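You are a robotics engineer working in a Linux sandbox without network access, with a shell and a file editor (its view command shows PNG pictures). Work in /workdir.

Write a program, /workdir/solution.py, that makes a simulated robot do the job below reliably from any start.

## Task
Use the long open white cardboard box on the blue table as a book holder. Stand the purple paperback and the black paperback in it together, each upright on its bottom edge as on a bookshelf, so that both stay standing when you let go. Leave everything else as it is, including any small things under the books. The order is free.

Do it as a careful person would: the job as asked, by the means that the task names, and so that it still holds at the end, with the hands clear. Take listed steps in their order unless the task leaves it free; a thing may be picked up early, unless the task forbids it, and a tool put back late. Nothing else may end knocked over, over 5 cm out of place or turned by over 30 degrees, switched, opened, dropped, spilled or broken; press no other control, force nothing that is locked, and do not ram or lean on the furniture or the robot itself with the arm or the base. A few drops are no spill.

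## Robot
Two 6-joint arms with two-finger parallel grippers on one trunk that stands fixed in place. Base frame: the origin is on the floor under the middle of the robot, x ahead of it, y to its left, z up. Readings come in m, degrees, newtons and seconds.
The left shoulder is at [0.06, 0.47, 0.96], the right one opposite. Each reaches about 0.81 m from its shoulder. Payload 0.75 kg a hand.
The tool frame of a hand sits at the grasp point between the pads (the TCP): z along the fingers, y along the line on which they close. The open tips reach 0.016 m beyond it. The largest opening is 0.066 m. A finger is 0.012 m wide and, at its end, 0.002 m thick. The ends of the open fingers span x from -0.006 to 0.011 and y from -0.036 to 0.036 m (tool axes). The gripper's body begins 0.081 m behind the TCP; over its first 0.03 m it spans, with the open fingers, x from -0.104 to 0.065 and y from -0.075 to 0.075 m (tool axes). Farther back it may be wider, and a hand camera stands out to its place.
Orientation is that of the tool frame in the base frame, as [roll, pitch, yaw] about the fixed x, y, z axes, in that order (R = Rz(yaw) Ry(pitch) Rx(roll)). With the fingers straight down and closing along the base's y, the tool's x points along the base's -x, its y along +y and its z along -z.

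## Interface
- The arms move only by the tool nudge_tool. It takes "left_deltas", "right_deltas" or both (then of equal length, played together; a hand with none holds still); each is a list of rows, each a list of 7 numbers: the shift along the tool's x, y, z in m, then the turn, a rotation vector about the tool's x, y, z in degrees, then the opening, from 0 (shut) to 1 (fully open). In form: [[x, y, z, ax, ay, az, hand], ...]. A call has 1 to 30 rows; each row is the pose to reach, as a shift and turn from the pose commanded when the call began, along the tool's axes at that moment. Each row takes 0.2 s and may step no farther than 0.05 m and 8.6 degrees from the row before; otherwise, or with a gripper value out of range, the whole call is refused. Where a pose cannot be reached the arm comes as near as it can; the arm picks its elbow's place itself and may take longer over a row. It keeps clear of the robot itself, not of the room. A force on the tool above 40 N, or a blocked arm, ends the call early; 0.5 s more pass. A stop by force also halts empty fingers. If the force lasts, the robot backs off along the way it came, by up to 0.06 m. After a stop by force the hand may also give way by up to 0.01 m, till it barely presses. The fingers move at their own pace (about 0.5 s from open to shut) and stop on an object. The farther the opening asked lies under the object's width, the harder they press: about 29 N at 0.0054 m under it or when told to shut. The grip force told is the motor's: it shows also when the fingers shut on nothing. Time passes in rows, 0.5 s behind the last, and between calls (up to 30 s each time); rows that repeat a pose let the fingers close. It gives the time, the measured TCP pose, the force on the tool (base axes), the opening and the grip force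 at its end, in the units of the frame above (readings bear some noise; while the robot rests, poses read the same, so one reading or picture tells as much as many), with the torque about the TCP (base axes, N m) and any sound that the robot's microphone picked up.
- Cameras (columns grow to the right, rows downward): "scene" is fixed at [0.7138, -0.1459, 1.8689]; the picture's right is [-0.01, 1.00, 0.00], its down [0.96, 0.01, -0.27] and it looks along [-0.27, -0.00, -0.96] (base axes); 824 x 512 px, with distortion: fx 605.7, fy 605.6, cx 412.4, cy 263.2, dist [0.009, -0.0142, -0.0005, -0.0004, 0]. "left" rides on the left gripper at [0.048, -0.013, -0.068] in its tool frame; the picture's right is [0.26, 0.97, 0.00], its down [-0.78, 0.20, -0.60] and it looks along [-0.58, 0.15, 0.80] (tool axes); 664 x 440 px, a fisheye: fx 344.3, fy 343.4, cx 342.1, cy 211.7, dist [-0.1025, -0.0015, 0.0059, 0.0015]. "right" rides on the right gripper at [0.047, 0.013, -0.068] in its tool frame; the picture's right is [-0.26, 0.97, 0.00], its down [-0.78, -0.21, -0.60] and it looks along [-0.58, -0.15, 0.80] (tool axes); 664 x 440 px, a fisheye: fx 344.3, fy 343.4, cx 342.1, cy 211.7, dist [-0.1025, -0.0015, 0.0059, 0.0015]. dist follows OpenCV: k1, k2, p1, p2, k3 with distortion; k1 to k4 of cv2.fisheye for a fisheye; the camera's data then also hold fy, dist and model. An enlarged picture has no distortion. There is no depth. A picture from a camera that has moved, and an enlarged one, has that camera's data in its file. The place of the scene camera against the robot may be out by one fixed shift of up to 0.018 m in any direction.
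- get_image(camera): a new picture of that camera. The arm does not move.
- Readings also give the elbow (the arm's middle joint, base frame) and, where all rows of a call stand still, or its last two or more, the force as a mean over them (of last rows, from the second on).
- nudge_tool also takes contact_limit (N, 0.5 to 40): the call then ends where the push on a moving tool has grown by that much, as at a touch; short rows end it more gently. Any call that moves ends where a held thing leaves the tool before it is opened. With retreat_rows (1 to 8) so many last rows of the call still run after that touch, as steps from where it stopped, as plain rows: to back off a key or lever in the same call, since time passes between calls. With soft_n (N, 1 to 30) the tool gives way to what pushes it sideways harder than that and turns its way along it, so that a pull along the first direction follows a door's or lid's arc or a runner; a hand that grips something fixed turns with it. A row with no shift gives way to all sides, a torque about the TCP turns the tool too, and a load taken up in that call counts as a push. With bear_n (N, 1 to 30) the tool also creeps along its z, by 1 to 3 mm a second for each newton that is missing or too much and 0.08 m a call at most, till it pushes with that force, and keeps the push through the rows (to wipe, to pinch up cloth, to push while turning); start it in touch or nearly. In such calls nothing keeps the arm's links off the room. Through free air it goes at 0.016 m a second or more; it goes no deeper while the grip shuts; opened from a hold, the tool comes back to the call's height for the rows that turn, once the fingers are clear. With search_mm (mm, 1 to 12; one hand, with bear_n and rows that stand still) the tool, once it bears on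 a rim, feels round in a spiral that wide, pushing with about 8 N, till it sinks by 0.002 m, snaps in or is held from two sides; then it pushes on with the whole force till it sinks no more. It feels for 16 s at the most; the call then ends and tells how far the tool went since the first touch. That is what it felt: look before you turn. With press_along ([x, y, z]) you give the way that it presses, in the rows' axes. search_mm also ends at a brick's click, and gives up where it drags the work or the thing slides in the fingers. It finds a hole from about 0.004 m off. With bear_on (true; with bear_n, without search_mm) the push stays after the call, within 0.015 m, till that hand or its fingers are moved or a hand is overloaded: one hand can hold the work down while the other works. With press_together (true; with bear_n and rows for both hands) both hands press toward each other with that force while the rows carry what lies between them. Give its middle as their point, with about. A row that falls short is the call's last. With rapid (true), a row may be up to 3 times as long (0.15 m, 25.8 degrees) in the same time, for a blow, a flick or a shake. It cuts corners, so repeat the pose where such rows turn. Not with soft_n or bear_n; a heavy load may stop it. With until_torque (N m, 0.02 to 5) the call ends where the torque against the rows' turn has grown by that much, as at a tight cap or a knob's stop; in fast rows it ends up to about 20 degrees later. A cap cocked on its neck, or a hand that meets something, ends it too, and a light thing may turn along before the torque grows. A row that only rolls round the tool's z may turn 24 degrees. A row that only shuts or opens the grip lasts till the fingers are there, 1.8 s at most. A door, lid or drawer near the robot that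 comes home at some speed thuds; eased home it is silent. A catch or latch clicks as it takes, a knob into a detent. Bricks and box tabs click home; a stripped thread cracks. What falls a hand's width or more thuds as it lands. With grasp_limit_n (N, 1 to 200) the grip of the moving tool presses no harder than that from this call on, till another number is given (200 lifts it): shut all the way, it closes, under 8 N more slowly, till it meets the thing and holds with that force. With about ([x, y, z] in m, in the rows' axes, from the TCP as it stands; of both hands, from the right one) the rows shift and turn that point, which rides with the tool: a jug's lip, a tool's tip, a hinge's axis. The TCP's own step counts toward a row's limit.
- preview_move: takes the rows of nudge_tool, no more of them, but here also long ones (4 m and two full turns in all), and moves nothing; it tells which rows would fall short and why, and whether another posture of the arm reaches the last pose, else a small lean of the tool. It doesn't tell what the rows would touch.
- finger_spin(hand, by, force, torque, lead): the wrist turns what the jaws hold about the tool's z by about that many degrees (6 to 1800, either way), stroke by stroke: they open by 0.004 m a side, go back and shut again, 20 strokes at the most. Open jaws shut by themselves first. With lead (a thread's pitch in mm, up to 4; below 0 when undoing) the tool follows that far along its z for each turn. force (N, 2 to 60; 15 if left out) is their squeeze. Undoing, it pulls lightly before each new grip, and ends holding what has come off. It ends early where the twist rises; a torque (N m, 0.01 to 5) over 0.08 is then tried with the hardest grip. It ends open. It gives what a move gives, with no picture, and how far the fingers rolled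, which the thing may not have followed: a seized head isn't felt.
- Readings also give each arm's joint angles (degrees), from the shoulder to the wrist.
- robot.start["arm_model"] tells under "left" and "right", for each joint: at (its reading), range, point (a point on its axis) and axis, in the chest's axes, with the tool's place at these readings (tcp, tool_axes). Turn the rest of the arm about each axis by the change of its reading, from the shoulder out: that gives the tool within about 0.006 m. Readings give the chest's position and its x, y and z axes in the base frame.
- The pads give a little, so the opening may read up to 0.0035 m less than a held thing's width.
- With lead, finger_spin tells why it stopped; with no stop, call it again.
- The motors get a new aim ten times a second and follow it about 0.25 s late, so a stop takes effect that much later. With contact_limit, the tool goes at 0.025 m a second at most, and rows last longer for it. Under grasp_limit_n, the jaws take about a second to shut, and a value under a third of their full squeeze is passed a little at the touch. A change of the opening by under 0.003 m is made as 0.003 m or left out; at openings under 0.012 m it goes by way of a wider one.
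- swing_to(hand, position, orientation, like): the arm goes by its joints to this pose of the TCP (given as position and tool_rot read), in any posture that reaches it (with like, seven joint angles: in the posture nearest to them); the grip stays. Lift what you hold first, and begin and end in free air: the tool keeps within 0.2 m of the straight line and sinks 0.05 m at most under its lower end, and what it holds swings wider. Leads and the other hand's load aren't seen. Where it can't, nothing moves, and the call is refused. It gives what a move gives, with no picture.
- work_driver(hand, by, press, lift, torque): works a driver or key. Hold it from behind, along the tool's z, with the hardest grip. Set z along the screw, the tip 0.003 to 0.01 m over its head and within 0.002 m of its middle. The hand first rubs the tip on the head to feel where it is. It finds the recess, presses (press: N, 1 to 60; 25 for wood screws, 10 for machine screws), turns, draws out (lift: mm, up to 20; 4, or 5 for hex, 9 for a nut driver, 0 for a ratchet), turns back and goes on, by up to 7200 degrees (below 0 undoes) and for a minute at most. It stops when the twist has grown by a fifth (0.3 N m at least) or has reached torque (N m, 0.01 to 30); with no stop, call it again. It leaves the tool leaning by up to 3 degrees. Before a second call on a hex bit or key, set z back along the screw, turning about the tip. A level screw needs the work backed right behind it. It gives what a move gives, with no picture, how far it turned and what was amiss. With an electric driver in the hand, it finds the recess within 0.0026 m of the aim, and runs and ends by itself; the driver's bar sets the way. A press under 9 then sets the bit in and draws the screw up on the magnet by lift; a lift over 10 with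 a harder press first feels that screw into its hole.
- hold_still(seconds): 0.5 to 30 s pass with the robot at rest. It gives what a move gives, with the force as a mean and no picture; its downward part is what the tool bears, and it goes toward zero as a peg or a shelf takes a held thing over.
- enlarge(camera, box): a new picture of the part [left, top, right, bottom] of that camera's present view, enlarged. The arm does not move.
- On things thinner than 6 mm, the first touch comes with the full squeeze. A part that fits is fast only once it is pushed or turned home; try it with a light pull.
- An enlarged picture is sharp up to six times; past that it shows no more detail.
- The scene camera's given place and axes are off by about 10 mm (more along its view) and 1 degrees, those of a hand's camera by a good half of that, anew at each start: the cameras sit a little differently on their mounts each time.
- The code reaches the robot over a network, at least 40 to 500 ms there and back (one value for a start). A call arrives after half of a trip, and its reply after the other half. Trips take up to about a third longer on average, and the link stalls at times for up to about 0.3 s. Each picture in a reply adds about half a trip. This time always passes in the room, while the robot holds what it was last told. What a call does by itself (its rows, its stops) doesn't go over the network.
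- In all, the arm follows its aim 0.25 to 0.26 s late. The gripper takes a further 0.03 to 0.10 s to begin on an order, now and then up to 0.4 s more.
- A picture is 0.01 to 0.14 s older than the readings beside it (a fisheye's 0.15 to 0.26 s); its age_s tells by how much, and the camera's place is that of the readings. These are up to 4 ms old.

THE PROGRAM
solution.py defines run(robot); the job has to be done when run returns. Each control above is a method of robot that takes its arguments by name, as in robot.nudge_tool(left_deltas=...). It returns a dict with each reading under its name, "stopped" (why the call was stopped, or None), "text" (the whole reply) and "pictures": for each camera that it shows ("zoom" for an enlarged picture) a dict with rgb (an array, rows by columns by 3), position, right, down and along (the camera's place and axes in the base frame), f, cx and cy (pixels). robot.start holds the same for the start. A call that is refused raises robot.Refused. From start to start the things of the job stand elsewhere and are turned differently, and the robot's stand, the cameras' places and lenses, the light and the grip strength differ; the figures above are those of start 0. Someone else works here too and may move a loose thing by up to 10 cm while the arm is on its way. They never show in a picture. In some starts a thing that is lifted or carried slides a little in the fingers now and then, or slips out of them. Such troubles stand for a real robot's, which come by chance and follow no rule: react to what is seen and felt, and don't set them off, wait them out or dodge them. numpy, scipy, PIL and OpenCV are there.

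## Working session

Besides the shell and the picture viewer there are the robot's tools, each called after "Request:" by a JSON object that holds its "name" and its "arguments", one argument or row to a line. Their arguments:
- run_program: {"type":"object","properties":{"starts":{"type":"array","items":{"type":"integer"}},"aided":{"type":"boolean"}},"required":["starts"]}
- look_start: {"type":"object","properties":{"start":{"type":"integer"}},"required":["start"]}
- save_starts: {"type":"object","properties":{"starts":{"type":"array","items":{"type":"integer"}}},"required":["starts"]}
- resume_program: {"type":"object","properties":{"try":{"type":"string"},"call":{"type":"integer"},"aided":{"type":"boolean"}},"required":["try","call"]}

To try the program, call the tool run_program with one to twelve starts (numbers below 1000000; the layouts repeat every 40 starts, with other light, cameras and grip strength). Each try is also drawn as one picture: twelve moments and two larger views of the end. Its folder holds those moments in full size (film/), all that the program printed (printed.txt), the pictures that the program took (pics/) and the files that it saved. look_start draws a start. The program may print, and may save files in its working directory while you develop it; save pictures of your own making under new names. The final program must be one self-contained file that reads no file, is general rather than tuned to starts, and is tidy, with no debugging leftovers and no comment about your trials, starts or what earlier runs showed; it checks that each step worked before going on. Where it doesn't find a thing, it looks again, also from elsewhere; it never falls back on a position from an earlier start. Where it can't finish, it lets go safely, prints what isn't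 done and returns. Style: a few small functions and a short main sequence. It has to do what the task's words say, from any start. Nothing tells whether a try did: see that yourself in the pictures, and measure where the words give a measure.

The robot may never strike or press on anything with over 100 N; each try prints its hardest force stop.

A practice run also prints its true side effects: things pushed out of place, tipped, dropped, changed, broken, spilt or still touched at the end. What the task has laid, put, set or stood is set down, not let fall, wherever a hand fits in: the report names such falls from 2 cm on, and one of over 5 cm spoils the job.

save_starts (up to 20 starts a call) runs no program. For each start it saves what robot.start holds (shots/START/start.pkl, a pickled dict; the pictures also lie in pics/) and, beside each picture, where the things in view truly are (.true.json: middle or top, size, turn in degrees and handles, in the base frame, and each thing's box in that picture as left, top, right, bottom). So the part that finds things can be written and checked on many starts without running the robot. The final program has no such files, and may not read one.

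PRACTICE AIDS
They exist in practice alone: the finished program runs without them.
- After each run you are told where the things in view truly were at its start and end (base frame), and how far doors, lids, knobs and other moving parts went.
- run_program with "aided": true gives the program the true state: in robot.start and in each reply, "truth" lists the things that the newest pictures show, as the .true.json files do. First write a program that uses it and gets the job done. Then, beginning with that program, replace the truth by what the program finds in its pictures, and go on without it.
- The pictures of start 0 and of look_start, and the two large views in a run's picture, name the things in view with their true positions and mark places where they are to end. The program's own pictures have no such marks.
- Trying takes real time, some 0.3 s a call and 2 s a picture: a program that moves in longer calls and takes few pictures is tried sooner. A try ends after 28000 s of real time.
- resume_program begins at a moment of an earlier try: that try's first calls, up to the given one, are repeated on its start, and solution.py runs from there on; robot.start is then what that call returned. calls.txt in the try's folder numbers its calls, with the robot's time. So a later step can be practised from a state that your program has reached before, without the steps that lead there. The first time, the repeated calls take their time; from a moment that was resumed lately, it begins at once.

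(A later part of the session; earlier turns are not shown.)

```bash
cd /workdir/dev; ls; wc -l p*.py dbg.py; cat p0_head.py p1_see.py
```

```text
build.sh
cam.py
cams.pkl
dbg.py
exp1.py
exp2.py
exp3.py
kin.py
lib.py
mont.py
mot.py
ov.py
p0_head.py
p1_see.py
p2_level.py
p3_arm.py
p4_plan.py
p5_job.py
reach0.py
rect.py
show.py
t_box.py
t_cam.py
t_crop.py
t_find.py
t_fing.py
t_fing2.py
t_lev.py
t_plan.py
t_rect.py
truth.py
   70 p0_head.py
  258 p1_see.py
   28 p2_level.py
  188 p3_arm.py
   77 p4_plan.py
  235 p5_job.py
   42 dbg.py
  898 total
"""Stand the purple and the black paperback upright in the open white box.

Poses are 4x4 matrices in the base frame. A book's frame has x toward its bottom
edge, y toward its fore-edge and z out of its front cover. The box's frame lies on
the table under its middle, with x along its length.
"""
import collections
import itertools
import warnings

import cv2
import numpy as np
from scipy.ndimage import map_coordinates
from scipy.spatial import cKDTree
from scipy.spatial.transform import Rotation

TABLE = 0.72
BOOK = np.array([0.178, 0.112, 0.022])
COVER_PICTURE = (-0.0155, 0.0584, -0.039, 0.0506)
BOX = np.array([0.226, 0.108, 0.072])
FLOOR = 0.0025
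FREE_AIR = 0.89
SLANTS = (30, 45, 60, 75)
UP = np.array([0.0, 0.0, 1.0])


# ---------------------------------------------------------------- geometry

def pose(position=(0, 0, 0), turn=(0, 0, 0)):
    """A pose from a position and a rotation vector in degrees."""
    result = np.eye(4)
    result[:3, :3] = Rotation.from_rotvec(turn, degrees=True).as_matrix()
    result[:3, 3] = position
    return result


def frame(position, z, x):
    """A pose with the given z axis and an x axis as near to x as it can be."""
    z = np.asarray(z, float) / np.linalg.norm(z)
    y = np.cross(z, x)
    y /= np.linalg.norm(y)
    result = pose(position)
    result[:3, :3] = np.column_stack([np.cross(y, z), y, z])
    return result


def inv(p):
    return np.linalg.inv(p)


def place(p, points):
    """Points of a thing's own frame at its pose, or at each of many poses."""
    shift = p[:3, 3] if p.ndim == 2 else p[:, None, :3, 3]
    return np.asarray(points) @ np.swapaxes(p[..., :3, :3], -1, -2) + shift


def turn_of(p):
    return Rotation.from_matrix(p[:3, :3]).as_rotvec(degrees=True)


def apart(a, b):
    """Distance (m) and angle (degrees) between two poses."""
    step = inv(a) @ b
    return np.linalg.norm(step[:3, 3]), np.linalg.norm(turn_of(step))


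def heading(direction):
    return np.degrees(np.arctan2(direction[1], direction[0]))


# ---------------------------------------------------------------- pictures

class View:
    """A picture together with its camera."""

    def __init__(self, picture, correction=np.eye(4)):
        self.data = picture
        self.rgb = picture["rgb"]
        self.camera = frame(picture["position"], picture["along"], picture["right"]) @ correction
        self.hidden = np.zeros(self.rgb.shape[:2], np.uint8)
        self._edges = None

    def pixels(self, points):
        """Where points of the base frame lie in the picture."""
        x, y, z = np.moveaxis(place(inv(self.camera), points), -1, 0)
        k = self.data.get("dist")
        if self.data.get("model") == "fisheye":
            radius = np.hypot(x, y) + 1e-9
            angle = np.minimum(np.arctan2(radius, z), 1.4)
            scale = angle * np.polyval([k[3], k[2], k[1], k[0], 1], angle ** 2) / radius
        else:
            scale = 1 / np.maximum(z, 1e-3)
            if k is not None:
                r2 = np.minimum((x * x + y * y) * scale ** 2, 1.5)
                scale = scale * np.polyval([k[4], k[1], k[0], 1], r2)
        f = self.data["f"]
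        return np.stack([f * x * scale + self.data["cx"],
                         self.data.get("fy", f) * y * scale + self.data["cy"]], -1)

    def shows(self, pixels):
        """Which pixels lie inside the picture and are not hidden by the robot."""
        height, width = self.hidden.shape
        column = np.clip(pixels[..., 0], 0, width - 1).astype(int)
        row = np.clip(pixels[..., 1], 0, height - 1).astype(int)
        inside = (column > 2) & (column < width - 3) & (row > 2) & (row < height - 3)
        return inside & (self.hidden[row, column] == 0)

    def hide(self, corners):
        """Mark the outline of a convex part of the robot as hiding what is behind it."""
        first, second = np.triu_indices(len(corners), 1)
        points = np.linspace(corners[first], corners[second], 7).reshape(-1, 3)
        points = points[place(inv(self.camera), points)[:, 2] > 0.004]
        if len(points) > 2:
            outline = cv2.convexHull(np.clip(self.pixels(points), -3000, 3000).astype(np.int32))
            cv2.fillConvexPoly(self.hidden, outline, 1)

    def edges(self):
        """Points on straight edges, their unit normals and a search tree over both."""
        if self._edges is None:
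            points, normals = edge_points(self.rgb)
            free = self.shows(points)
            points, normals = points[free], normals[free]
            self._edges = points, normals, cKDTree(edge_key(points, normals))
        return self._edges


def edge_key(points, normals):
    """Coordinates in which edge points are near if both place and direction agree."""
    nx, ny = normals[..., 0], normals[..., 1]
    return np.stack([points[..., 0], points[..., 1], 30 * (nx * nx - ny * ny), 60 * nx * ny], -1)


def edge_points(rgb):
    image = cv2.GaussianBlur((rgb.astype(np.float32) / 255 + 0.02) ** 0.6, (0, 0), 1.1)
    gx, gy = (cv2.Sobel(image, cv2.CV_32F, *d, scale=0.125) for d in ((1, 0), (0, 1)))
    strength = np.sqrt((gx * gx + gy * gy).sum(2))
    xx, yy, xy = (cv2.GaussianBlur((a * b).sum(2), (0, 0), 2.5) for a, b in ((gx, gx), (gy, gy), (gx, gy)))
    straightness = np.hypot(xx - yy, 2 * xy) / (xx + yy + 1e-12)
    row, column = np.nonzero((strength > max(0.008, 2.5 * np.median(strength))) & (straightness > 0.8))
    angle = 0.5 * np.arctan2(2 * xy, xx - yy)[row, column]
    points, normals = np.column_stack([column, row]), np.column_stack([np.cos(angle), np.sin(angle)])
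    before, here, after = (map_coordinates(strength, (points + s * normals).T[::-1], order=1, mode="nearest")
                           for s in (-1, 0, 1))
    peak = (here > before) & (here >= after)
    offset = 0.5 * (before - after)[peak] / (before + after - 2 * here)[peak]
    return points[peak] + offset[:, None] * normals[peak], normals[peak]


# ---------------------------------------------------------------- shapes and their fit

def outline(segments, spacing):
    """Sample (start, end, normal, normal) edges: points, steps and both faces' normals."""
    rows = []
    for start, end, *normals in np.array(segments, float):
        length = np.linalg.norm(end - start)
        count = max(4, int(length / spacing))
        for share in np.linspace(0.002 / length, 1 - 0.002 / length, 2 * count + 1)[1::2]:
            rows.append([start + share * (end - start), (end - start) / count, *normals])
    return np.array(rows).transpose(1, 0, 2)


def cuboid_edges(size):
    for along in range(3):
        a, b, c = np.roll(np.eye(3), -along, axis=0)
        for first, second in itertools.product((b, -b), (c, -c)):
            yield (first + second - a) * size / 2, (first + second + a) * size / 2, first, second


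def level_rectangle(x0, x1, y0, y1, z):
    corners = [(x0, y0, z), (x1, y0, z), (x1, y1, z), (x0, y1, z)]
    return [(corners[i - 1], corners[i], UP, UP) for i in range(4)]


BOOK_SHAPE = outline([*cuboid_edges(BOOK), *level_rectangle(*COVER_PICTURE, BOOK[2] / 2)], 0.006)
BOX_SHAPE = outline([*level_rectangle(-BOX[0] / 2, BOX[0] / 2, -BOX[1] / 2, BOX[1] / 2, BOX[2]),
                     *((a, b, n, n) for a, b, _, _ in level_rectangle(-0.116, 0.116, -0.059, 0.059, 0)
                       for n in [np.sign(np.add(a, b))])], 0.005)
BOX_INSIDE = BOX_SHAPE[0, ::3] * (0.96, 0.92, 1)
BOOK_TOP = np.array([(-BOOK[0] / 2, y, z) for y in np.linspace(-0.052, 0.052, 12) for z in (-0.007, 0.007)])
FINGER_EDGES = np.array([[(-4.5, 34.8, 16), (7.5, 34.8, 16)], [(-3.6, 35, 14), (-25.3, 40.8, -47)],
                         [(7.9, 37.5, 14.5), (16, 55, -25.6)], [(4.7, 38.3, -20), (9.5, 41.3, -46.5)]]) / 1000
FINGERS_SHAPE = outline([(*edge * (1, sign, 1), (1, 0, 0), -UP) for edge in FINGER_EDGES for sign in (1, -1)], 0.002)


def moved(guess, steps):
    """Poses reached from guess by steps (shift in m, turn in degrees) in its own axes."""
    result = np.tile(np.eye(4), (len(steps), 1, 1))
    result[:, :3, :3] = Rotation.from_rotvec(steps[:, 3:], degrees=True).as_matrix()
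    result[:, :3, 3] = steps[:, :3]
    return guess @ result


def match(view, shape, poses, reach):
    """Pair a shape's visible edge points, for many poses, with the picture's edges.

    Gives each point's offset from its partner (pixels), its slope with the pose, the
    visible length of edge that it stands for, and whether it has a partner within reach.
    """
    points, strides, first, second = shape
    world = place(poses, points)
    pixels = view.pixels(world)
    slopes = np.stack([view.pixels(world + 1e-4 * poses[:, None, :3, i]) - pixels for i in range(3)], -1) * 1e4
    tangents = np.einsum("hnij,nj->hni", slopes, strides)
    lengths = np.linalg.norm(tangents, axis=-1)
    normals = tangents[..., ::-1] * (1, -1) / (lengths[..., None] + 1e-9)
    rays = (view.camera[:3, 3] - world) @ poses[:, :3, :3]
    facing = np.maximum((rays * first).sum(-1), (rays * second).sum(-1)) / np.linalg.norm(rays, axis=-1)
    seen = (facing > np.where((first == second).all(-1), 0.3, 0.02)) & view.shows(pixels)
    edge, edge_normal, tree = view.edges()
    partner = np.full(seen.shape, len(edge))
    partner[seen] = tree.query(edge_key(pixels[seen], normals[seen]), distance_upper_bound=reach + 3)[1]
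    paired = partner < len(edge)
    offsets = ((np.vstack([edge, (0, 0)])[partner] - pixels) * normals).sum(-1)
    by_shift = np.einsum("hni,hnij->hnj", normals, slopes)
    return offsets, np.concatenate([by_shift, np.radians(np.cross(points, by_shift))], -1), seen * lengths, paired


def fit(view, shape, guess, spread, tolerance=1.5, starts=300, colour=None):
    """The pose near guess at which a shape's edges lie on the picture's edges.

    spread is the guess's doubt along and about its own axes (m, degrees). Many
    starts are refined and thinned out; gives the best and the share of edges found.
    colour, if given, holds points of the shape and a map of where they may lie.
    """
    spread = np.asarray(spread, float)
    steps = np.random.default_rng(0).normal(size=(starts, 6)) * spread
    steps[0] = 0
    for reach, keep in ((24, 1), (16, 1), (12, 0.6), (8, 1), (6, 0.5), (4, 1), (3, 0.4), (2, 1), (2, 1), (2, 0)):
        reach = max(reach, 1.5 * tolerance)
        poses = moved(guess, steps)
        offsets, slopes, lengths, paired = match(view, shape, poses, reach)
        weights = lengths * paired * np.exp(-(offsets / reach) ** 2) / (12 * reach ** 2)
        weighted = slopes.transpose(0, 2, 1) * weights[:, None]
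        normal = weighted @ slopes + np.diag(spread ** -2)
        pull = (weighted @ offsets[..., None])[..., 0] - steps / spread ** 2
        hits = (lengths * paired * np.exp(-0.5 * (offsets / max(tolerance, reach / 2)) ** 2)).sum(1)
        share = hits / (lengths.sum(1) + 40)
        if colour:
            pixels = view.pixels(place(poses, colour[0]))
            share *= map_coordinates(colour[1], pixels.T[::-1], order=0, mode="nearest").mean(0) ** 2
        merit = share - 0.004 * ((steps / spread) ** 2).sum(1)
        best = np.argsort(-merit)[:max(1, int(keep * len(steps)))]
        steps = (steps + np.linalg.solve(normal, pull[..., None])[..., 0])[best]
    return moved(guess, steps)[0], share[best[0]]


def fit_box(view, guess, spread, parts=()):
    """The box's pose and share of edges found; no table may show through it."""
    not_table = 1 - colours(cv2.GaussianBlur(view.rgb, (0, 0), 1) / 255)[0]
    return fit(view, unhidden(view, BOX_SHAPE, guess, parts), guess, spread, colour=(BOX_INSIDE, not_table))


def fit_upright(view, guess, spread, parts=()):
    """The pose of an upright book seen from above, where its pale page edges show."""
    pale = np.clip(2.5 * view.rgb.min(2) / np.percentile(view.rgb[..., 1], 99) - 0.5, 0, 1)
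    top = BOOK_TOP[free_of(view, place(guess, BOOK_TOP), parts)]
    if len(top) < 6:
        return guess, 0.0
    return fit(view, unhidden(view, BOOK_SHAPE, guess, parts), guess, spread, colour=(top, pale))


def free_of(view, points, parts):
    """Which points show beside these convex parts."""
    cover = View(view.data)
    cover.camera = view.camera
    for part in parts:
        cover.hide(part)
    return cover.shows(view.pixels(points))


def unhidden(view, shape, guess, parts):
    return shape[:, free_of(view, place(guess, shape[0]), parts)]


# ---------------------------------------------------------------- finding things on the table

MAP_STEP, MAP_CELLS, MAP_MIDDLE = 0.003, 400, np.array([0.55, 0.0])


def map_points(cells, angle):
    """Base x, y of cells (row, column) of a map of the table turned by angle."""
    turn = pose(turn=(0, 0, angle))[:2, :2]
    return MAP_MIDDLE + (np.asarray(cells) - (MAP_CELLS - 1) / 2) * MAP_STEP @ turn.T


def table_map(view, height):
    """The picture seen from straight above at that height, and which cells it covers."""
    flat = map_points(np.moveaxis(np.indices((MAP_CELLS, MAP_CELLS)), 0, -1), 0)
    pixels = view.pixels(np.dstack([flat, np.full(flat.shape[:2], height)])).astype(np.float32)
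    smooth = cv2.GaussianBlur(view.rgb, (0, 0), 0.8).astype(np.float32) / 255
    return cv2.remap(smooth, pixels, None, cv2.INTER_LINEAR), view.shows(pixels).astype(np.float32)


def colours(image):
    """How blue, purple and bright each cell is, from 0 to 1."""
    red, green, blue = np.moveaxis(image, -1, 0) + 0.02
    is_blue = np.clip((blue / red - 1.6) / 0.5, 0, 1)
    is_purple = np.clip((np.minimum(red, blue) / green - 1.1) / 0.15, 0, 1)
    return is_blue, is_purple, np.clip((green / np.percentile(green, 90) - 0.3) / 0.3, 0, 1)


def rectangles(image, covered, size, inside, count=6):
    """The best places (x, y, heading) for a rectangle with edges round it and that filling."""
    length, width = (np.asarray(size[:2]) / MAP_STEP / 2).round().astype(int)
    layers = np.dstack([(image + 0.02) ** 0.6, covered, inside, colours(image)[0]])
    merits, angles = np.full(covered.shape, -9.0, np.float32), np.zeros(covered.shape)
    for angle in range(-90, 90, 3):
        turning = cv2.getRotationMatrix2D([(MAP_CELLS - 1) / 2] * 2, angle, 1)
        turned = cv2.warpAffine(layers, turning, covered.shape)
        known, filling, is_blue = np.moveaxis(turned[..., 3:], -1, 0)
        merit = cv2.blur(np.where(known > 0.99, filling, 0.3), (2 * width - 5, 2 * length - 5))
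        for axis, offset, window in ((0, length, (2 * width, 1)), (1, width, (1, 2 * length))):
            step = np.linalg.norm(np.gradient(turned[..., :3], axis=axis), axis=2)
            step = cv2.dilate(np.minimum(step / 0.06, 1), np.ones((3, 3)))
            step, beside = (cv2.blur(np.where(known > 0.99, a, 0.3), window) for a in (step, is_blue))
            for sign in (1, -1):
                merit += 0.25 * np.roll(step, sign * offset, axis) + 0.1 * np.roll(beside, sign * (offset + 9), axis)
        merit = cv2.warpAffine(merit, turning, covered.shape, flags=cv2.INTER_LINEAR | cv2.WARP_INVERSE_MAP)
        angles[merit > merits] = angle
        merits = np.maximum(merit, merits)
    found = []
    for _ in range(count):
        cell = np.unravel_index(merits.argmax(), merits.shape)
        found.append((merits[cell], *map_points(cell, 0), -angles[cell]))
        cv2.circle(merits, (int(cell[1]), int(cell[0])), 14, -9, -1)
    return found
```

```bash
cd /workdir/dev; cat p2_level.py p3_arm.py
```

```text
def rays_of(view, pixels):
    """Unit rays, in the base frame, through pixels of a picture without fisheye."""
    data = view.data
    matrix = np.array([[data["f"], 0, data["cx"]], [0, data.get("fy", data["f"]), data["cy"]], [0, 0, 1]])
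    flat = cv2.undistortPoints(pixels.reshape(-1, 1, 2).astype(float), matrix, data.get("dist"))[:, 0]
    rays = np.column_stack([flat, np.ones(len(flat))]) @ view.camera[:3, :3].T
    return rays / np.linalg.norm(rays, axis=1, keepdims=True)


def levelling(view):
    """The small turn of a camera that makes the room's straight lines run level and square."""
    grey = cv2.cvtColor(view.rgb, cv2.COLOR_RGB2GRAY)
    lines = cv2.createLineSegmentDetector(cv2.LSD_REFINE_STD, 1.0, 0.6, 1.0).detect(grey)[0].reshape(-1, 2, 2)
    lengths = np.linalg.norm(lines[:, 0] - lines[:, 1], axis=1)
    lines, lengths = lines[lengths > 25], lengths[lengths > 25]
    planes = np.cross(rays_of(view, lines[:, 0]), rays_of(view, lines[:, 1]))
    planes /= np.linalg.norm(planes, axis=1, keepdims=True)
    doubts = 0.05 + 10 / lengths
    turn = np.zeros(3)
    for slack in (3, 2, 1.5, 1, 0.7, 0.5, 0.3, 0.2, 0.1, 0, 0, 0):
        turned = planes @ pose(turn=turn)[:3, :3].T
        axes = np.eye(3)[np.abs(turned[:, :2]).argmin(1)]
        errors, slopes = np.degrees((turned * axes).sum(1)), np.cross(turned, axes)
        weighted = slopes.T * (1 + (errors / (2 * doubts + slack)) ** 2) ** -2 / doubts ** 2
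        turn -= np.linalg.solve(weighted @ slopes + np.eye(3), weighted @ errors + turn)
    return pose(turn=turn)[:3, :3]




# ---------------------------------------------------------------- the arms

class Trouble(Exception):
    """A step that did not work."""


def block(low, high):
    return np.array(list(itertools.product(*zip(low, high))), float)


def fingers(width):
    """Corners of both fingers, in the tool frame, at that opening."""
    one = np.vstack([block((-0.006, 0.001, 0.017), (0.01, 0.006, 0.017)), block((-0.033, 0.008, -0.08), (0.028, 0.04, -0.055))])
    return [(one + (0, width / 2, 0)) * (1, sign, 1) for sign in (1, -1)]


PALM = [block((-0.03, -0.075, -0.125), (0.025, 0.075, -0.081)), block((-0.115, -0.022, -0.135), (-0.02, 0.022, -0.08)),
        block((0.02, -0.025, -0.1), (0.062, 0.025, -0.056)), block((-0.03, -0.03, -0.24), (0.03, 0.03, -0.125))]
BOOK_CORNERS = block(-BOOK / 2, BOOK / 2)


def filled(parts):
    """The corners of convex parts and the points midway between them."""
    return np.unique(np.vstack([((p[:, None] + p) / 2).reshape(-1, 3) for p in parts]).round(3), axis=0)


HAND_POINTS = filled([*PALM, block((-0.006, -0.04, -0.06), (0.011, 0.04, 0.016))])


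def between(start, end, step=0.02, angle=4.0):
    """Poses on the straight way from start to end, without the start."""
    distance, turn = apart(start, end)
    shares = np.linspace(0, 1, 1 + int(np.ceil(max(distance / step, turn / angle, 1))))[1:]
    change = inv(start) @ end
    return moved(start, np.outer(shares, [*change[:3, 3], *turn_of(change)]))


class Arm:
    """One arm: its readings, its kinematics and its moves."""

    LINKS, BEND = (0.3059, 0.3, 0.1997), 11.31
    LOW, HIGH = np.array([[-175, -104, 2, -175, -105, -175], [175, 70, 178, 175, 126, 175]])

    def __init__(self, robot, side, readings):
        self.robot, self.side, self.readings = robot, side, readings
        self.sign = 1 if side == "left" else -1
        self.shoulder = np.array([0.06, 0.47 * self.sign, 0.96])
        self.mirror = np.array([-self.sign, 1, 1, -self.sign, 1, -self.sign])
        self.opening = 1.0
        self.held = None
        self.mounting = np.eye(4)

    @property
    def tool(self):
        turn = Rotation.from_euler("xyz", self.readings[self.side + "_tool_rot"], degrees=True)
        return pose(self.readings[self.side + "_position"], turn.as_rotvec(degrees=True))

    @property
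    def joints(self):
        return np.delete(self.readings[self.side + "_joint angles"], 2)

    @property
    def width(self):
        return self.readings[self.side + "_gripper_width"]

    def points(self, joints):
        """Points on the hand, the forearm and the held book for each row of joint angles."""
        tools, elbows = self.forward(joints)
        local = HAND_POINTS if self.held is None else np.vstack([HAND_POINTS, place(self.held, filled([BOOK_CORNERS]))])
        wrists = tools[:, :3, 3] - self.LINKS[2] * tools[:, :3, 2]
        return np.concatenate([place(tools, local), np.linspace(elbows, wrists, 8, axis=1)], 1)

    def forward(self, joints):
        """The tool's pose and the elbow's place for each row of joint angles."""
        q = np.atleast_2d(joints) * self.mirror
        upper = Rotation.from_euler("ZY", q[:, :2] + (0, self.BEND), degrees=True)
        fore = Rotation.from_euler("ZY", np.column_stack([q[:, 0], q[:, 1] + q[:, 2]]), degrees=True)
        hand = fore * Rotation.from_euler("ZYZ", q[:, 3:], degrees=True)
        elbows = self.shoulder + upper.apply(self.LINKS[0] * UP)
        tools = np.tile(np.eye(4), (len(q), 1, 1))
        tools[:, :3, :3] = hand.as_matrix()
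        tools[:, :3, 3] = elbows + fore.apply(self.LINKS[1] * UP) + hand.apply(self.LINKS[2] * UP)
        return tools, elbows

    def inverse(self, tools, flip):
        """Joint angles for each tool pose, with the wrist bent one way or the other."""
        upper, fore, hand = self.LINKS
        x, y, z = (tools[:, :3, 3] - hand * tools[:, :3, 2] - self.shoulder).T
        elbow = np.arccos(np.clip((x * x + y * y + z * z - upper ** 2 - fore ** 2) / (2 * upper * fore), -1, 1))
        lean = np.arctan2(np.hypot(x, y), z) - np.arctan2(fore * np.sin(elbow), upper + fore * np.cos(elbow))
        waist = np.arctan2(y, x)
        m = Rotation.from_euler("ZY", np.column_stack([waist, lean + elbow])).inv().as_matrix() @ tools[:, :3, :3]
        wrist = (np.arctan2(flip * m[:, 1, 2], flip * m[:, 0, 2]), flip * np.arccos(np.clip(m[:, 2, 2], -1, 1)),
                 np.arctan2(flip * m[:, 2, 1], -flip * m[:, 2, 0]))
        angles = np.degrees(np.column_stack([waist, lean, elbow, *wrist]))
        return (angles + (0, -self.BEND, self.BEND, 0, 0, 0)) * self.mirror

    def postures(self, stations):
        """Both ways to pass straight through these poses: the strain and the first joint angles.

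        The strain grows toward the joints' limits, full stretch and a straight wrist; 1 is as much as is safe.
        """
        tools = np.concatenate([stations[:1], *map(between, stations, stations[1:])])
        for flip in (1, -1):
            q = self.inverse(tools, flip)
            room = np.minimum(q - self.LOW, self.HIGH - q).min()
            jump = np.abs(np.diff(q, axis=0)).max(initial=0)
            yield max(0, (70 - q[:, 2].min()) / 36, (25 - room) / 20, jump / 40, (25 - np.abs(q[:, 4]).min()) / 20), q[0]

    def posture(self, stations, like=None):
        """The strain and first joint angles of the way that is easy and near to the given angles."""
        like = self.joints if like is None else like
        return min(self.postures(stations), key=lambda way: way[0] ** 4 + np.abs(way[1] - like).sum() / 1500)

    def view(self):
        """A new picture of the hand's camera."""
        view = View(self.robot.get_image(camera=self.side)["pictures"][self.side], self.mounting)
        for finger in fingers(self.width):
            view.hide(place(self.tool, finger))
        return view

    def calibrate(self):
        """Find how the hand's camera sits on its mount from where it shows the open fingers."""
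        view = View(self.robot.get_image(camera=self.side)["pictures"][self.side])
        tool, share = fit(view, FINGERS_SHAPE, self.tool, (0.005, 0.004, 0.006, 0.3, 0.3, 0.3), 2.5, 300)
        if share > 0.5:
            self.mounting = inv(view.camera) @ self.tool @ inv(tool) @ view.camera
        self.camera = inv(self.tool) @ view.camera @ self.mounting

    def call(self, control, **arguments):
        """Run one control of the robot; a stop or a refusal is a Trouble."""
        try:
            reply = getattr(self.robot, control)(**arguments)
        except self.robot.Refused as refusal:
            raise Trouble(f"the {self.side} arm refused a move: {refusal}") from refusal
        self.readings.update(reply)
        if reply["stopped"]:
            raise Trouble(f"the {self.side} arm stopped: {reply['stopped']}")

    def shift(self, target, step=0.02):
        """Move straight by as much as the target lies from the tool."""
        start = self.tool
        way = between(start, target, step)
        for first in range(0, len(way), 30):
            steps = inv(way[first - 1] if first else start) @ way[first:first + 30]
            rows = [[*s[:3, 3].tolist(), *turn_of(s).tolist(), self.opening] for s in steps]
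            self.call("nudge_tool", **{self.side + "_deltas": rows})

    def go(self, target, step=0.02, tries=6):
        """Move straight to the target, and again for what the soft joints fell short."""
        for _ in range(tries):
            self.shift(target, step)
            distance, angle = apart(self.tool, target)
            if distance < 0.0025 and angle < 0.8:
                return

    def set_fingers(self, opening, rows=3):
        openings = np.linspace(self.opening, opening, rows + 1)[1:].tolist()
        self.opening = opening
        self.call("nudge_tool", **{self.side + "_deltas": [[0, 0, 0, 0, 0, 0, o] for o in [*openings, opening]]})

    def travel(self, stations, obstacles, like=None):
        """Swing through free air to the first of these poses, in a posture that suits them all."""
        start, goal = self.joints, self.posture(stations, like)[1]
        for end in self.route(start, goal, obstacles):
            for joints in np.linspace(start, end, 1 + int(np.ceil(np.abs(end - start).max() / 45)))[1:]:
                tool = self.forward(joints)[0][0]
                self.call("swing_to", hand=self.side, position=tool[:3, 3].tolist(), like=np.insert(joints, 2, 0).tolist(),
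                          orientation=Rotation.from_matrix(tool[:3, :3]).as_euler("xyz", degrees=True).tolist())
            start = end

    def route(self, start, goal, obstacles):
        """Joint angles to pass through so that all stays high and clear of the obstacles' points."""
        tree = cKDTree(obstacles)
        random = np.random.default_rng(0)
        noise = random.normal(size=(250, 6)) * (15, 25, 25, 40, 40, 40) * np.linspace(0, 1, 250)[:, None]
        vias = np.clip((start + goal) / 2 + noise, self.LOW + 10, self.HIGH - 10)
        vias[:, 2] = np.maximum(vias[:, 2], 35)
        lengths = sum(np.linalg.norm((vias - end) * (2, 2, 2, 1, 1, 1), axis=1) for end in (start, goal))
        for via in vias[np.argsort(lengths)]:
            points = self.points(np.vstack([np.linspace(start, via, 14), np.linspace(via, goal, 14)]))
            nearest = tree.query(points, distance_upper_bound=0.07)[0]
            room = np.minimum(points[..., 2] - FREE_AIR, nearest - 0.07).min(1)
            if np.all(room >= np.minimum(0, np.linspace(room[0], room[-1], len(room))) - 0.005):
                return via, goal
        raise Trouble(f"no free way for the {self.side} arm")
```

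```bash
cd /workdir/dev; cat p4_plan.py p5_job.py
```

```text
# ---------------------------------------------------------------- grips and plans

def grip(arm, slant):
    """The tool in a book's frame, slanting in over one top corner, with a finger on each cover."""
    cos, sin = np.cos(np.radians(slant)), np.sin(np.radians(slant))
    along = np.array([cos, -arm.sign * sin, 0])
    tips = np.array([0.026 - BOOK[0] / 2, 0.02 * arm.sign, 0])
    return frame(tips - 0.016 * along, along, (sin, arm.sign * cos, 0))


def raised(p, height):
    return pose(height * UP) @ p


def backed(tool, distance):
    return tool @ pose((0, 0, -distance))


def dipped(tool, angle):
    """The tool with its fingers pointing lower by that angle."""
    axis = np.cross(UP, tool[:3, 2])
    return tool @ pose(turn=angle * (axis / np.linalg.norm(axis)) @ tool[:3, :3])


def overlooking(book, hold):
    """The tool's pose from which its camera shows the whole of a lying book."""
    tool = dipped(book @ hold @ pose(turn=(0, 20, 0)), 36)
    tool[:3, 3] = book[:3, 3] - tool[:3, :3] @ (-0.11, 0, 0.15) + 0.025 * UP
    return tool


def taking_stations(book, hold):
    """Tool poses for a lying book: above it, before it, round it, and lifted."""
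    tool = raised(dipped(book @ hold, 5), 0.007)
    before = raised(backed(tool, 0.085), 0.012)
    return [raised(before, 0.1), before, tool, raised(tool, 0.17)]


def standing_at(box, along, across, way, arm):
    """An upright book in the box, for an arm that reaches in along way times the box's x."""
    return box @ frame((along, across, FLOOR + BOOK[0] / 2), (0, way * arm.sign, 0), -UP)


def placing_stations(goal, hold):
    """Tool poses for standing a book: short of the box, over it, in it, drawn back and up."""
    tool = goal @ hold
    back = -tool[:3, 2] * (1, 1, 0) / np.linalg.norm(tool[:2, 2])
    away = backed(tool, 0.08)
    return [pose(0.09 * back + 0.195 * UP) @ tool, raised(tool, 0.1), tool, away, pose(0.04 * back + 0.09 * UP) @ away]


def watching(arm, target, azimuth):
    """The tool's pose from which its camera looks at the target from that side, slightly downward."""
    along = pose(turn=(0, 0, azimuth))[:3, :3] @ (0.33, 0, -0.12)
    return frame(target - along, along, np.cross(UP, along)) @ inv(arm.camera)


Move = collections.namedtuple("Move", "strain joints arm slant slot")
Plan = collections.namedtuple("Plan", "cost take stand")


def best_plan(arms, book, box, slots):
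    """The easiest way to bring a lying book to one of the slots (along, across, way)."""
    takes = [Move(*way, arm, slant, None) for arm in arms for slant in SLANTS
             for way in arm.postures(taking_stations(book, grip(arm, slant)))]
    stands = [Move(*way, arm, slant, slot) for arm in arms for slant in SLANTS for slot in slots
              for way in arm.postures(placing_stations(standing_at(box, *slot, arm), grip(arm, slant)))]
    plans = []
    for take, stand in itertools.product(takes, stands):
        cost = take.strain ** 4 + stand.strain ** 4 + (abs(take.slant - 55) + abs(stand.slant - 55)) / 300
        if take.arm is stand.arm and take.slant == stand.slant:
            plans.append(Plan(cost + np.abs(take.joints - stand.joints).sum() / 1500, take, stand))
        elif take.arm is not stand.arm and take.slant >= 60 and stand.slant >= 45:
            plans.append(Plan(cost + 1 + np.abs(take.joints[3]) / 1500, take, stand))
    return min(plans, key=lambda plan: plan.cost)


# ---------------------------------------------------------------- looking

class Overhead:
    """The fixed camera above the table."""

    def __init__(self, robot):
        self.robot = robot
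        self.whole = View(robot.get_image(camera="scene")["pictures"]["scene"])
        self.level = levelling(self.whole)
        self.whole.camera[:3, :3] = self.level @ self.whole.camera[:3, :3]

    def view(self, points=None):
        """A new picture: the whole scene, or enlarged round the given points."""
        if points is None:
            picture = self.robot.get_image(camera="scene")["pictures"]["scene"]
        else:
            pixels, size = self.whole.pixels(points), self.whole.rgb.shape[1::-1]
            box = np.clip([pixels.min(0) - 25, pixels.max(0) + 25], 0, size).astype(int)
            picture = self.robot.enlarge(camera="scene", box=box.ravel().tolist())["pictures"]["zoom"]
        view = View(picture)
        view.camera[:3, :3] = self.level @ view.camera[:3, :3]
        return view


def hand_parts(tool, width):
    return [place(tool, part) for part in PALM + fingers(width)]


def find_things(view):
    """Poses of the box and of the two lying books in a picture of the whole table."""
    image, covered = table_map(view, TABLE + 0.08)
    blue, purple, bright = colours(image)
    other = (1 - blue) * (1 - purple)

    def best(size, filling, height, refine, wanted=lambda x, y: True):
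        places = [p for p in rectangles(image, covered, size, filling, 12) if wanted(*p[1:3])][:3]
        fits = [(*refine(pose((x, y, height), (0, 0, angle))), merit) for merit, x, y, angle in places]
        return levelled(max(fits, key=lambda found: found[1] + found[2])[0])

    spread = (0.008, 0.008, 0.012, 0.3, 0.3, 3)
    box = best(BOX, other * (0.5 + 0.5 * bright), TABLE, lambda guess: fit_box(view, guess, spread))
    books = {name: best(BOOK, filling, TABLE + 0.08, lambda guess: fit(view, BOOK_SHAPE, guess, spread, 1.0, 100),
                        lambda x, y: np.hypot(*(box[:2, 3] - (x, y))) > 0.1)
             for name, filling in (("purple", 0.4 * (1 - blue) + purple), ("black", other))}
    return box, books


def levelled(p):
    return frame(p[:3, 3], UP, p[:3, 0])


def see_close(arm, guess, spread):
    """A book's pose as the arm's own camera sees it."""
    book, share = fit(arm.view(), BOOK_SHAPE, guess, spread, 2.5, 300)
    if share < 0.2:
        raise Trouble("the book is not where it was seen")
    return book


class Watch:
    """Two views of the box: from above for places, from the free hand for tilt and height."""

    def __init__(self, overhead, arm, box, holder, standing):
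        self.overhead, self.arm = overhead, arm
        self.books = [place(book, BOOK_CORNERS) for book in standing]
        parts = [*self.books, *hand_parts(holder.tool, holder.width), place(holder.tool @ holder.held, BOOK_CORNERS)]
        self.region = place(box, block((-0.2, -0.08, 0), (0.2, 0.08, 0.38)))
        box, share = fit_box(overhead.view(self.region), box, (0.004, 0.004, 0.003, 0.3, 0.3, 1.5), parts)
        self.box = levelled(box)
        view = arm.view()
        seen, share = fit_box(view, self.box, (0.015, 0.015, 0.015, 2.5, 2.5, 2.5), self.books)
        self.camera = self.box @ inv(seen) @ view.camera

    def see(self, guess, doubt, holder=None):
        """The pose of a book over or in the box."""
        side = self.arm.view()
        side.camera = self.camera
        hand = hand_parts(guess @ holder.hold, holder.width) if holder else []
        nearer = [b for b in self.books if (b.mean(0) - guess[:3, 3]) @ self.camera[:3, 2] < 0]
        shape = unhidden(side, BOOK_SHAPE, guess, hand + nearer)
        shape = shape[:, place(guess, shape[0])[:, 2] > self.box[2, 3] + BOX[2]]
        book, share = fit(side, shape, guess, doubt * np.array([0.004, 0.004, 0.004, 1, 1, 1]))
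        hand = hand_parts(book @ holder.hold, holder.width) if holder else []
        above, share = fit_upright(self.overhead.view(self.region), book, (0.0005, 0.008, 0.008, 1, 0.2, 0.2), hand)
        if share < 0.2:
            return book
        self.camera = pose(above[:3, 3] - book[:3, 3]) @ self.camera
        return above


# ---------------------------------------------------------------- the steps

def obstacles(arm, arms, standing):
    others = [other.points(other.joints)[0] for other in arms if other is not arm]
    return np.vstack([*others, *(place(book, filled([BOOK_CORNERS])) for book in standing)])


def park(arm, avoid):
    arm.travel([frame((0.3, 0.56 * arm.sign, 1.08), -UP, (-1, 0, 0))], avoid)


def grasp(arm, book, slant, avoid, spread, like):
    """Find a level book with the hand's camera and shut the fingers on its top corner."""
    hold = grip(arm, slant)
    like = arm.posture(taking_stations(book, hold), like)[1]
    arm.travel([overlooking(book, hold)], avoid, like)
    book = see_close(arm, book, spread)
    stations = taking_stations(book, hold)
    arm.travel(stations, avoid, like)
    arm.go(stations[1])
    book = see_close(arm, book, (0.006, 0.006, 0.006, 2, 2, 2))
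    arm.go(backed(taking_stations(book, hold)[2], 0.055))
    book = see_close(arm, book, (0.005, 0.005, 0.005, 1, 1, 1))
    arm.go(taking_stations(book, hold)[2], 0.01, 2)
    book = see_close(arm, book, (0.004, 0.004, 0.004, 0.7, 0.7, 0.7))
    if apart(arm.tool, taking_stations(book, hold)[2])[0] > 0.004:
        arm.go(taking_stations(book, hold)[2], 0.01, 3)
    arm.set_fingers(0.0, 5)
    arm.hold, arm.held = hold, inv(hold)
    check_grip(arm)


def check_grip(arm):
    if abs(arm.width - BOOK[2]) > 0.005:
        raise Trouble(f"the {arm.side} hand does not hold the book")
    see_close(arm, arm.tool @ inv(arm.hold), (0.004, 0.004, 0.002, 1, 1, 2))


def let_go(arm):
    arm.set_fingers(0.8, 8)
    arm.held = None
    arm.go(backed(arm.tool, 0.08), 0.01, 1)
    arm.set_fingers(1.0, 1)


def hand_over(giver, stand, arms, standing, x):
    book, taker = pose((x, 0, 1.01)), stand.arm
    giver.travel([book @ giver.hold, backed(book @ giver.hold, 0.08)], obstacles(giver, arms, standing))
    giver.go(book @ giver.hold)
    grasp(taker, book, stand.slant, obstacles(taker, arms, standing), (0.015, 0.015, 0.015, 4, 4, 4), stand.joints)
    let_go(giver)
    park(giver, obstacles(giver, arms, standing))


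def viewpoint(watcher, holder, goal, stations, standing):
    """The pose from which the free hand best sees the book go into the box."""
    target = goal[:3, 3] + 0.07 * UP
    flip = np.sign(holder.posture(stations)[1][4])
    busy = cKDTree(holder.points(holder.inverse(np.array(stations), flip)).reshape(-1, 3))
    toward = heading(stations[0][:3, 2])

    def cost(azimuth):
        strain, joints = watcher.posture([watching(watcher, target, azimuth)], np.zeros(6))
        clearance = busy.query(watcher.points(joints)[0])[0].min()
        slant = abs((azimuth - toward + 180) % 360 - 180)
        behind = sum(np.cos(np.radians(azimuth - heading(goal[:3, 3] - book[:3, 3]))) > 0.3 for book in standing)
        return strain ** 4 + 30 * max(0, 0.12 - clearance) + min(abs(slant - 55) + 10, abs(slant - 135)) / 100 + 0.3 * behind

    azimuth = min(range(-180, 180, 10), key=cost)
    print("viewpoint", azimuth, toward, cost(azimuth))
    return watching(watcher, target, azimuth)


def stand(overhead, move, arms, box, standing):
    arm, = [a for a in arms if a is move.arm]
    other, = [a for a in arms if a is not arm]
    stations = lambda: placing_stations(standing_at(box, *move.slot, arm), inv(arm.held))
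    arm.travel(stations(), obstacles(arm, arms, standing))
    arm.go(stations()[0], tries=2)
    other.travel([viewpoint(other, arm, standing_at(box, *move.slot, arm), stations(), standing)], obstacles(other, arms, standing))
    watcher = Watch(overhead, other, box, arm, standing)
    box = watcher.box
    goal = standing_at(box, *move.slot, arm)

    def measure(spread):
        book = watcher.see(arm.tool @ arm.held, spread, arm)
        arm.held = inv(arm.tool) @ book
        return book

    measure(3.5)
    for index in (0, 1):
        for _ in range(3):
            arm.go(stations()[index])
            distance, angle = apart(measure(1.2), stations()[index] @ arm.held)
            if distance < 0.005 and angle < 1.5:
                break
    arm.go(raised(stations()[2], 0.03), 0.01, 2)
    measure(0.8)
    floor = stations()[2]
    for _ in range(3):
        arm.shift(raised(floor, -0.002), 0.005)
        if arm.tool[2, 3] - floor[2, 3] < 0.006:
            break
    measure(0.8)
    up = stations()[4]
    let_go(arm)
    arm.go(up, tries=1)
    book = watcher.see(goal, 1.2)
    return box, book


def run(robot):
    warnings.simplefilter("ignore")
    readings = dict(robot.start)
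    arms = [Arm(robot, side, readings) for side in ("left", "right")]
    for arm in arms:
        park(arm, obstacles(arm, arms, []))
        arm.calibrate()
    overhead = Overhead(robot)
    box, books = find_things(overhead.whole)
    standing = []
    first = [(0, across, way) for across in (0.025, -0.025) for way in (1, -1)]
    second = lambda slot: [(-0.035 * way, -slot[1], way) for way in (1, -1)]
    options = []
    for a, b in itertools.permutations(books):
        for slot in first:
            plans = best_plan(arms, books[a], box, [slot]), best_plan(arms, books[b], box, second(slot))
            watcher = [arm for arm in arms if arm is not plans[1].stand.arm][0]
            hiding = place(inv(box), watcher.shoulder)[1] * slot[1] > 0
            options.append((plans[0].cost + plans[1].cost + 0.2 * hiding, list(zip((a, b), plans))))
    for name, plan in min(options, key=lambda option: option[0])[1]:
        print(name, plan.take.arm.side, plan.take.slant, plan.stand.arm.side, plan.stand.slant, plan.stand.slot, round(plan.cost, 2))
        arm = plan.take.arm
        grasp(arm, books[name], plan.take.slant, obstacles(arm, arms, standing), (0.015, 0.015, 0.012, 3, 3, 3), plan.take.joints)
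        arm.go(raised(arm.tool, 0.17), tries=1)
        check_grip(arm)
        if plan.stand.arm is not arm:
            hand_over(arm, plan.stand, arms, standing, books[name][0, 3])
        box, book = stand(overhead, plan.stand, arms, box, standing)
        standing.append(book)
        for arm in arms:
            park(arm, obstacles(arm, arms, standing))
    overhead.view(place(box, BOX_SHAPE[0]))
```

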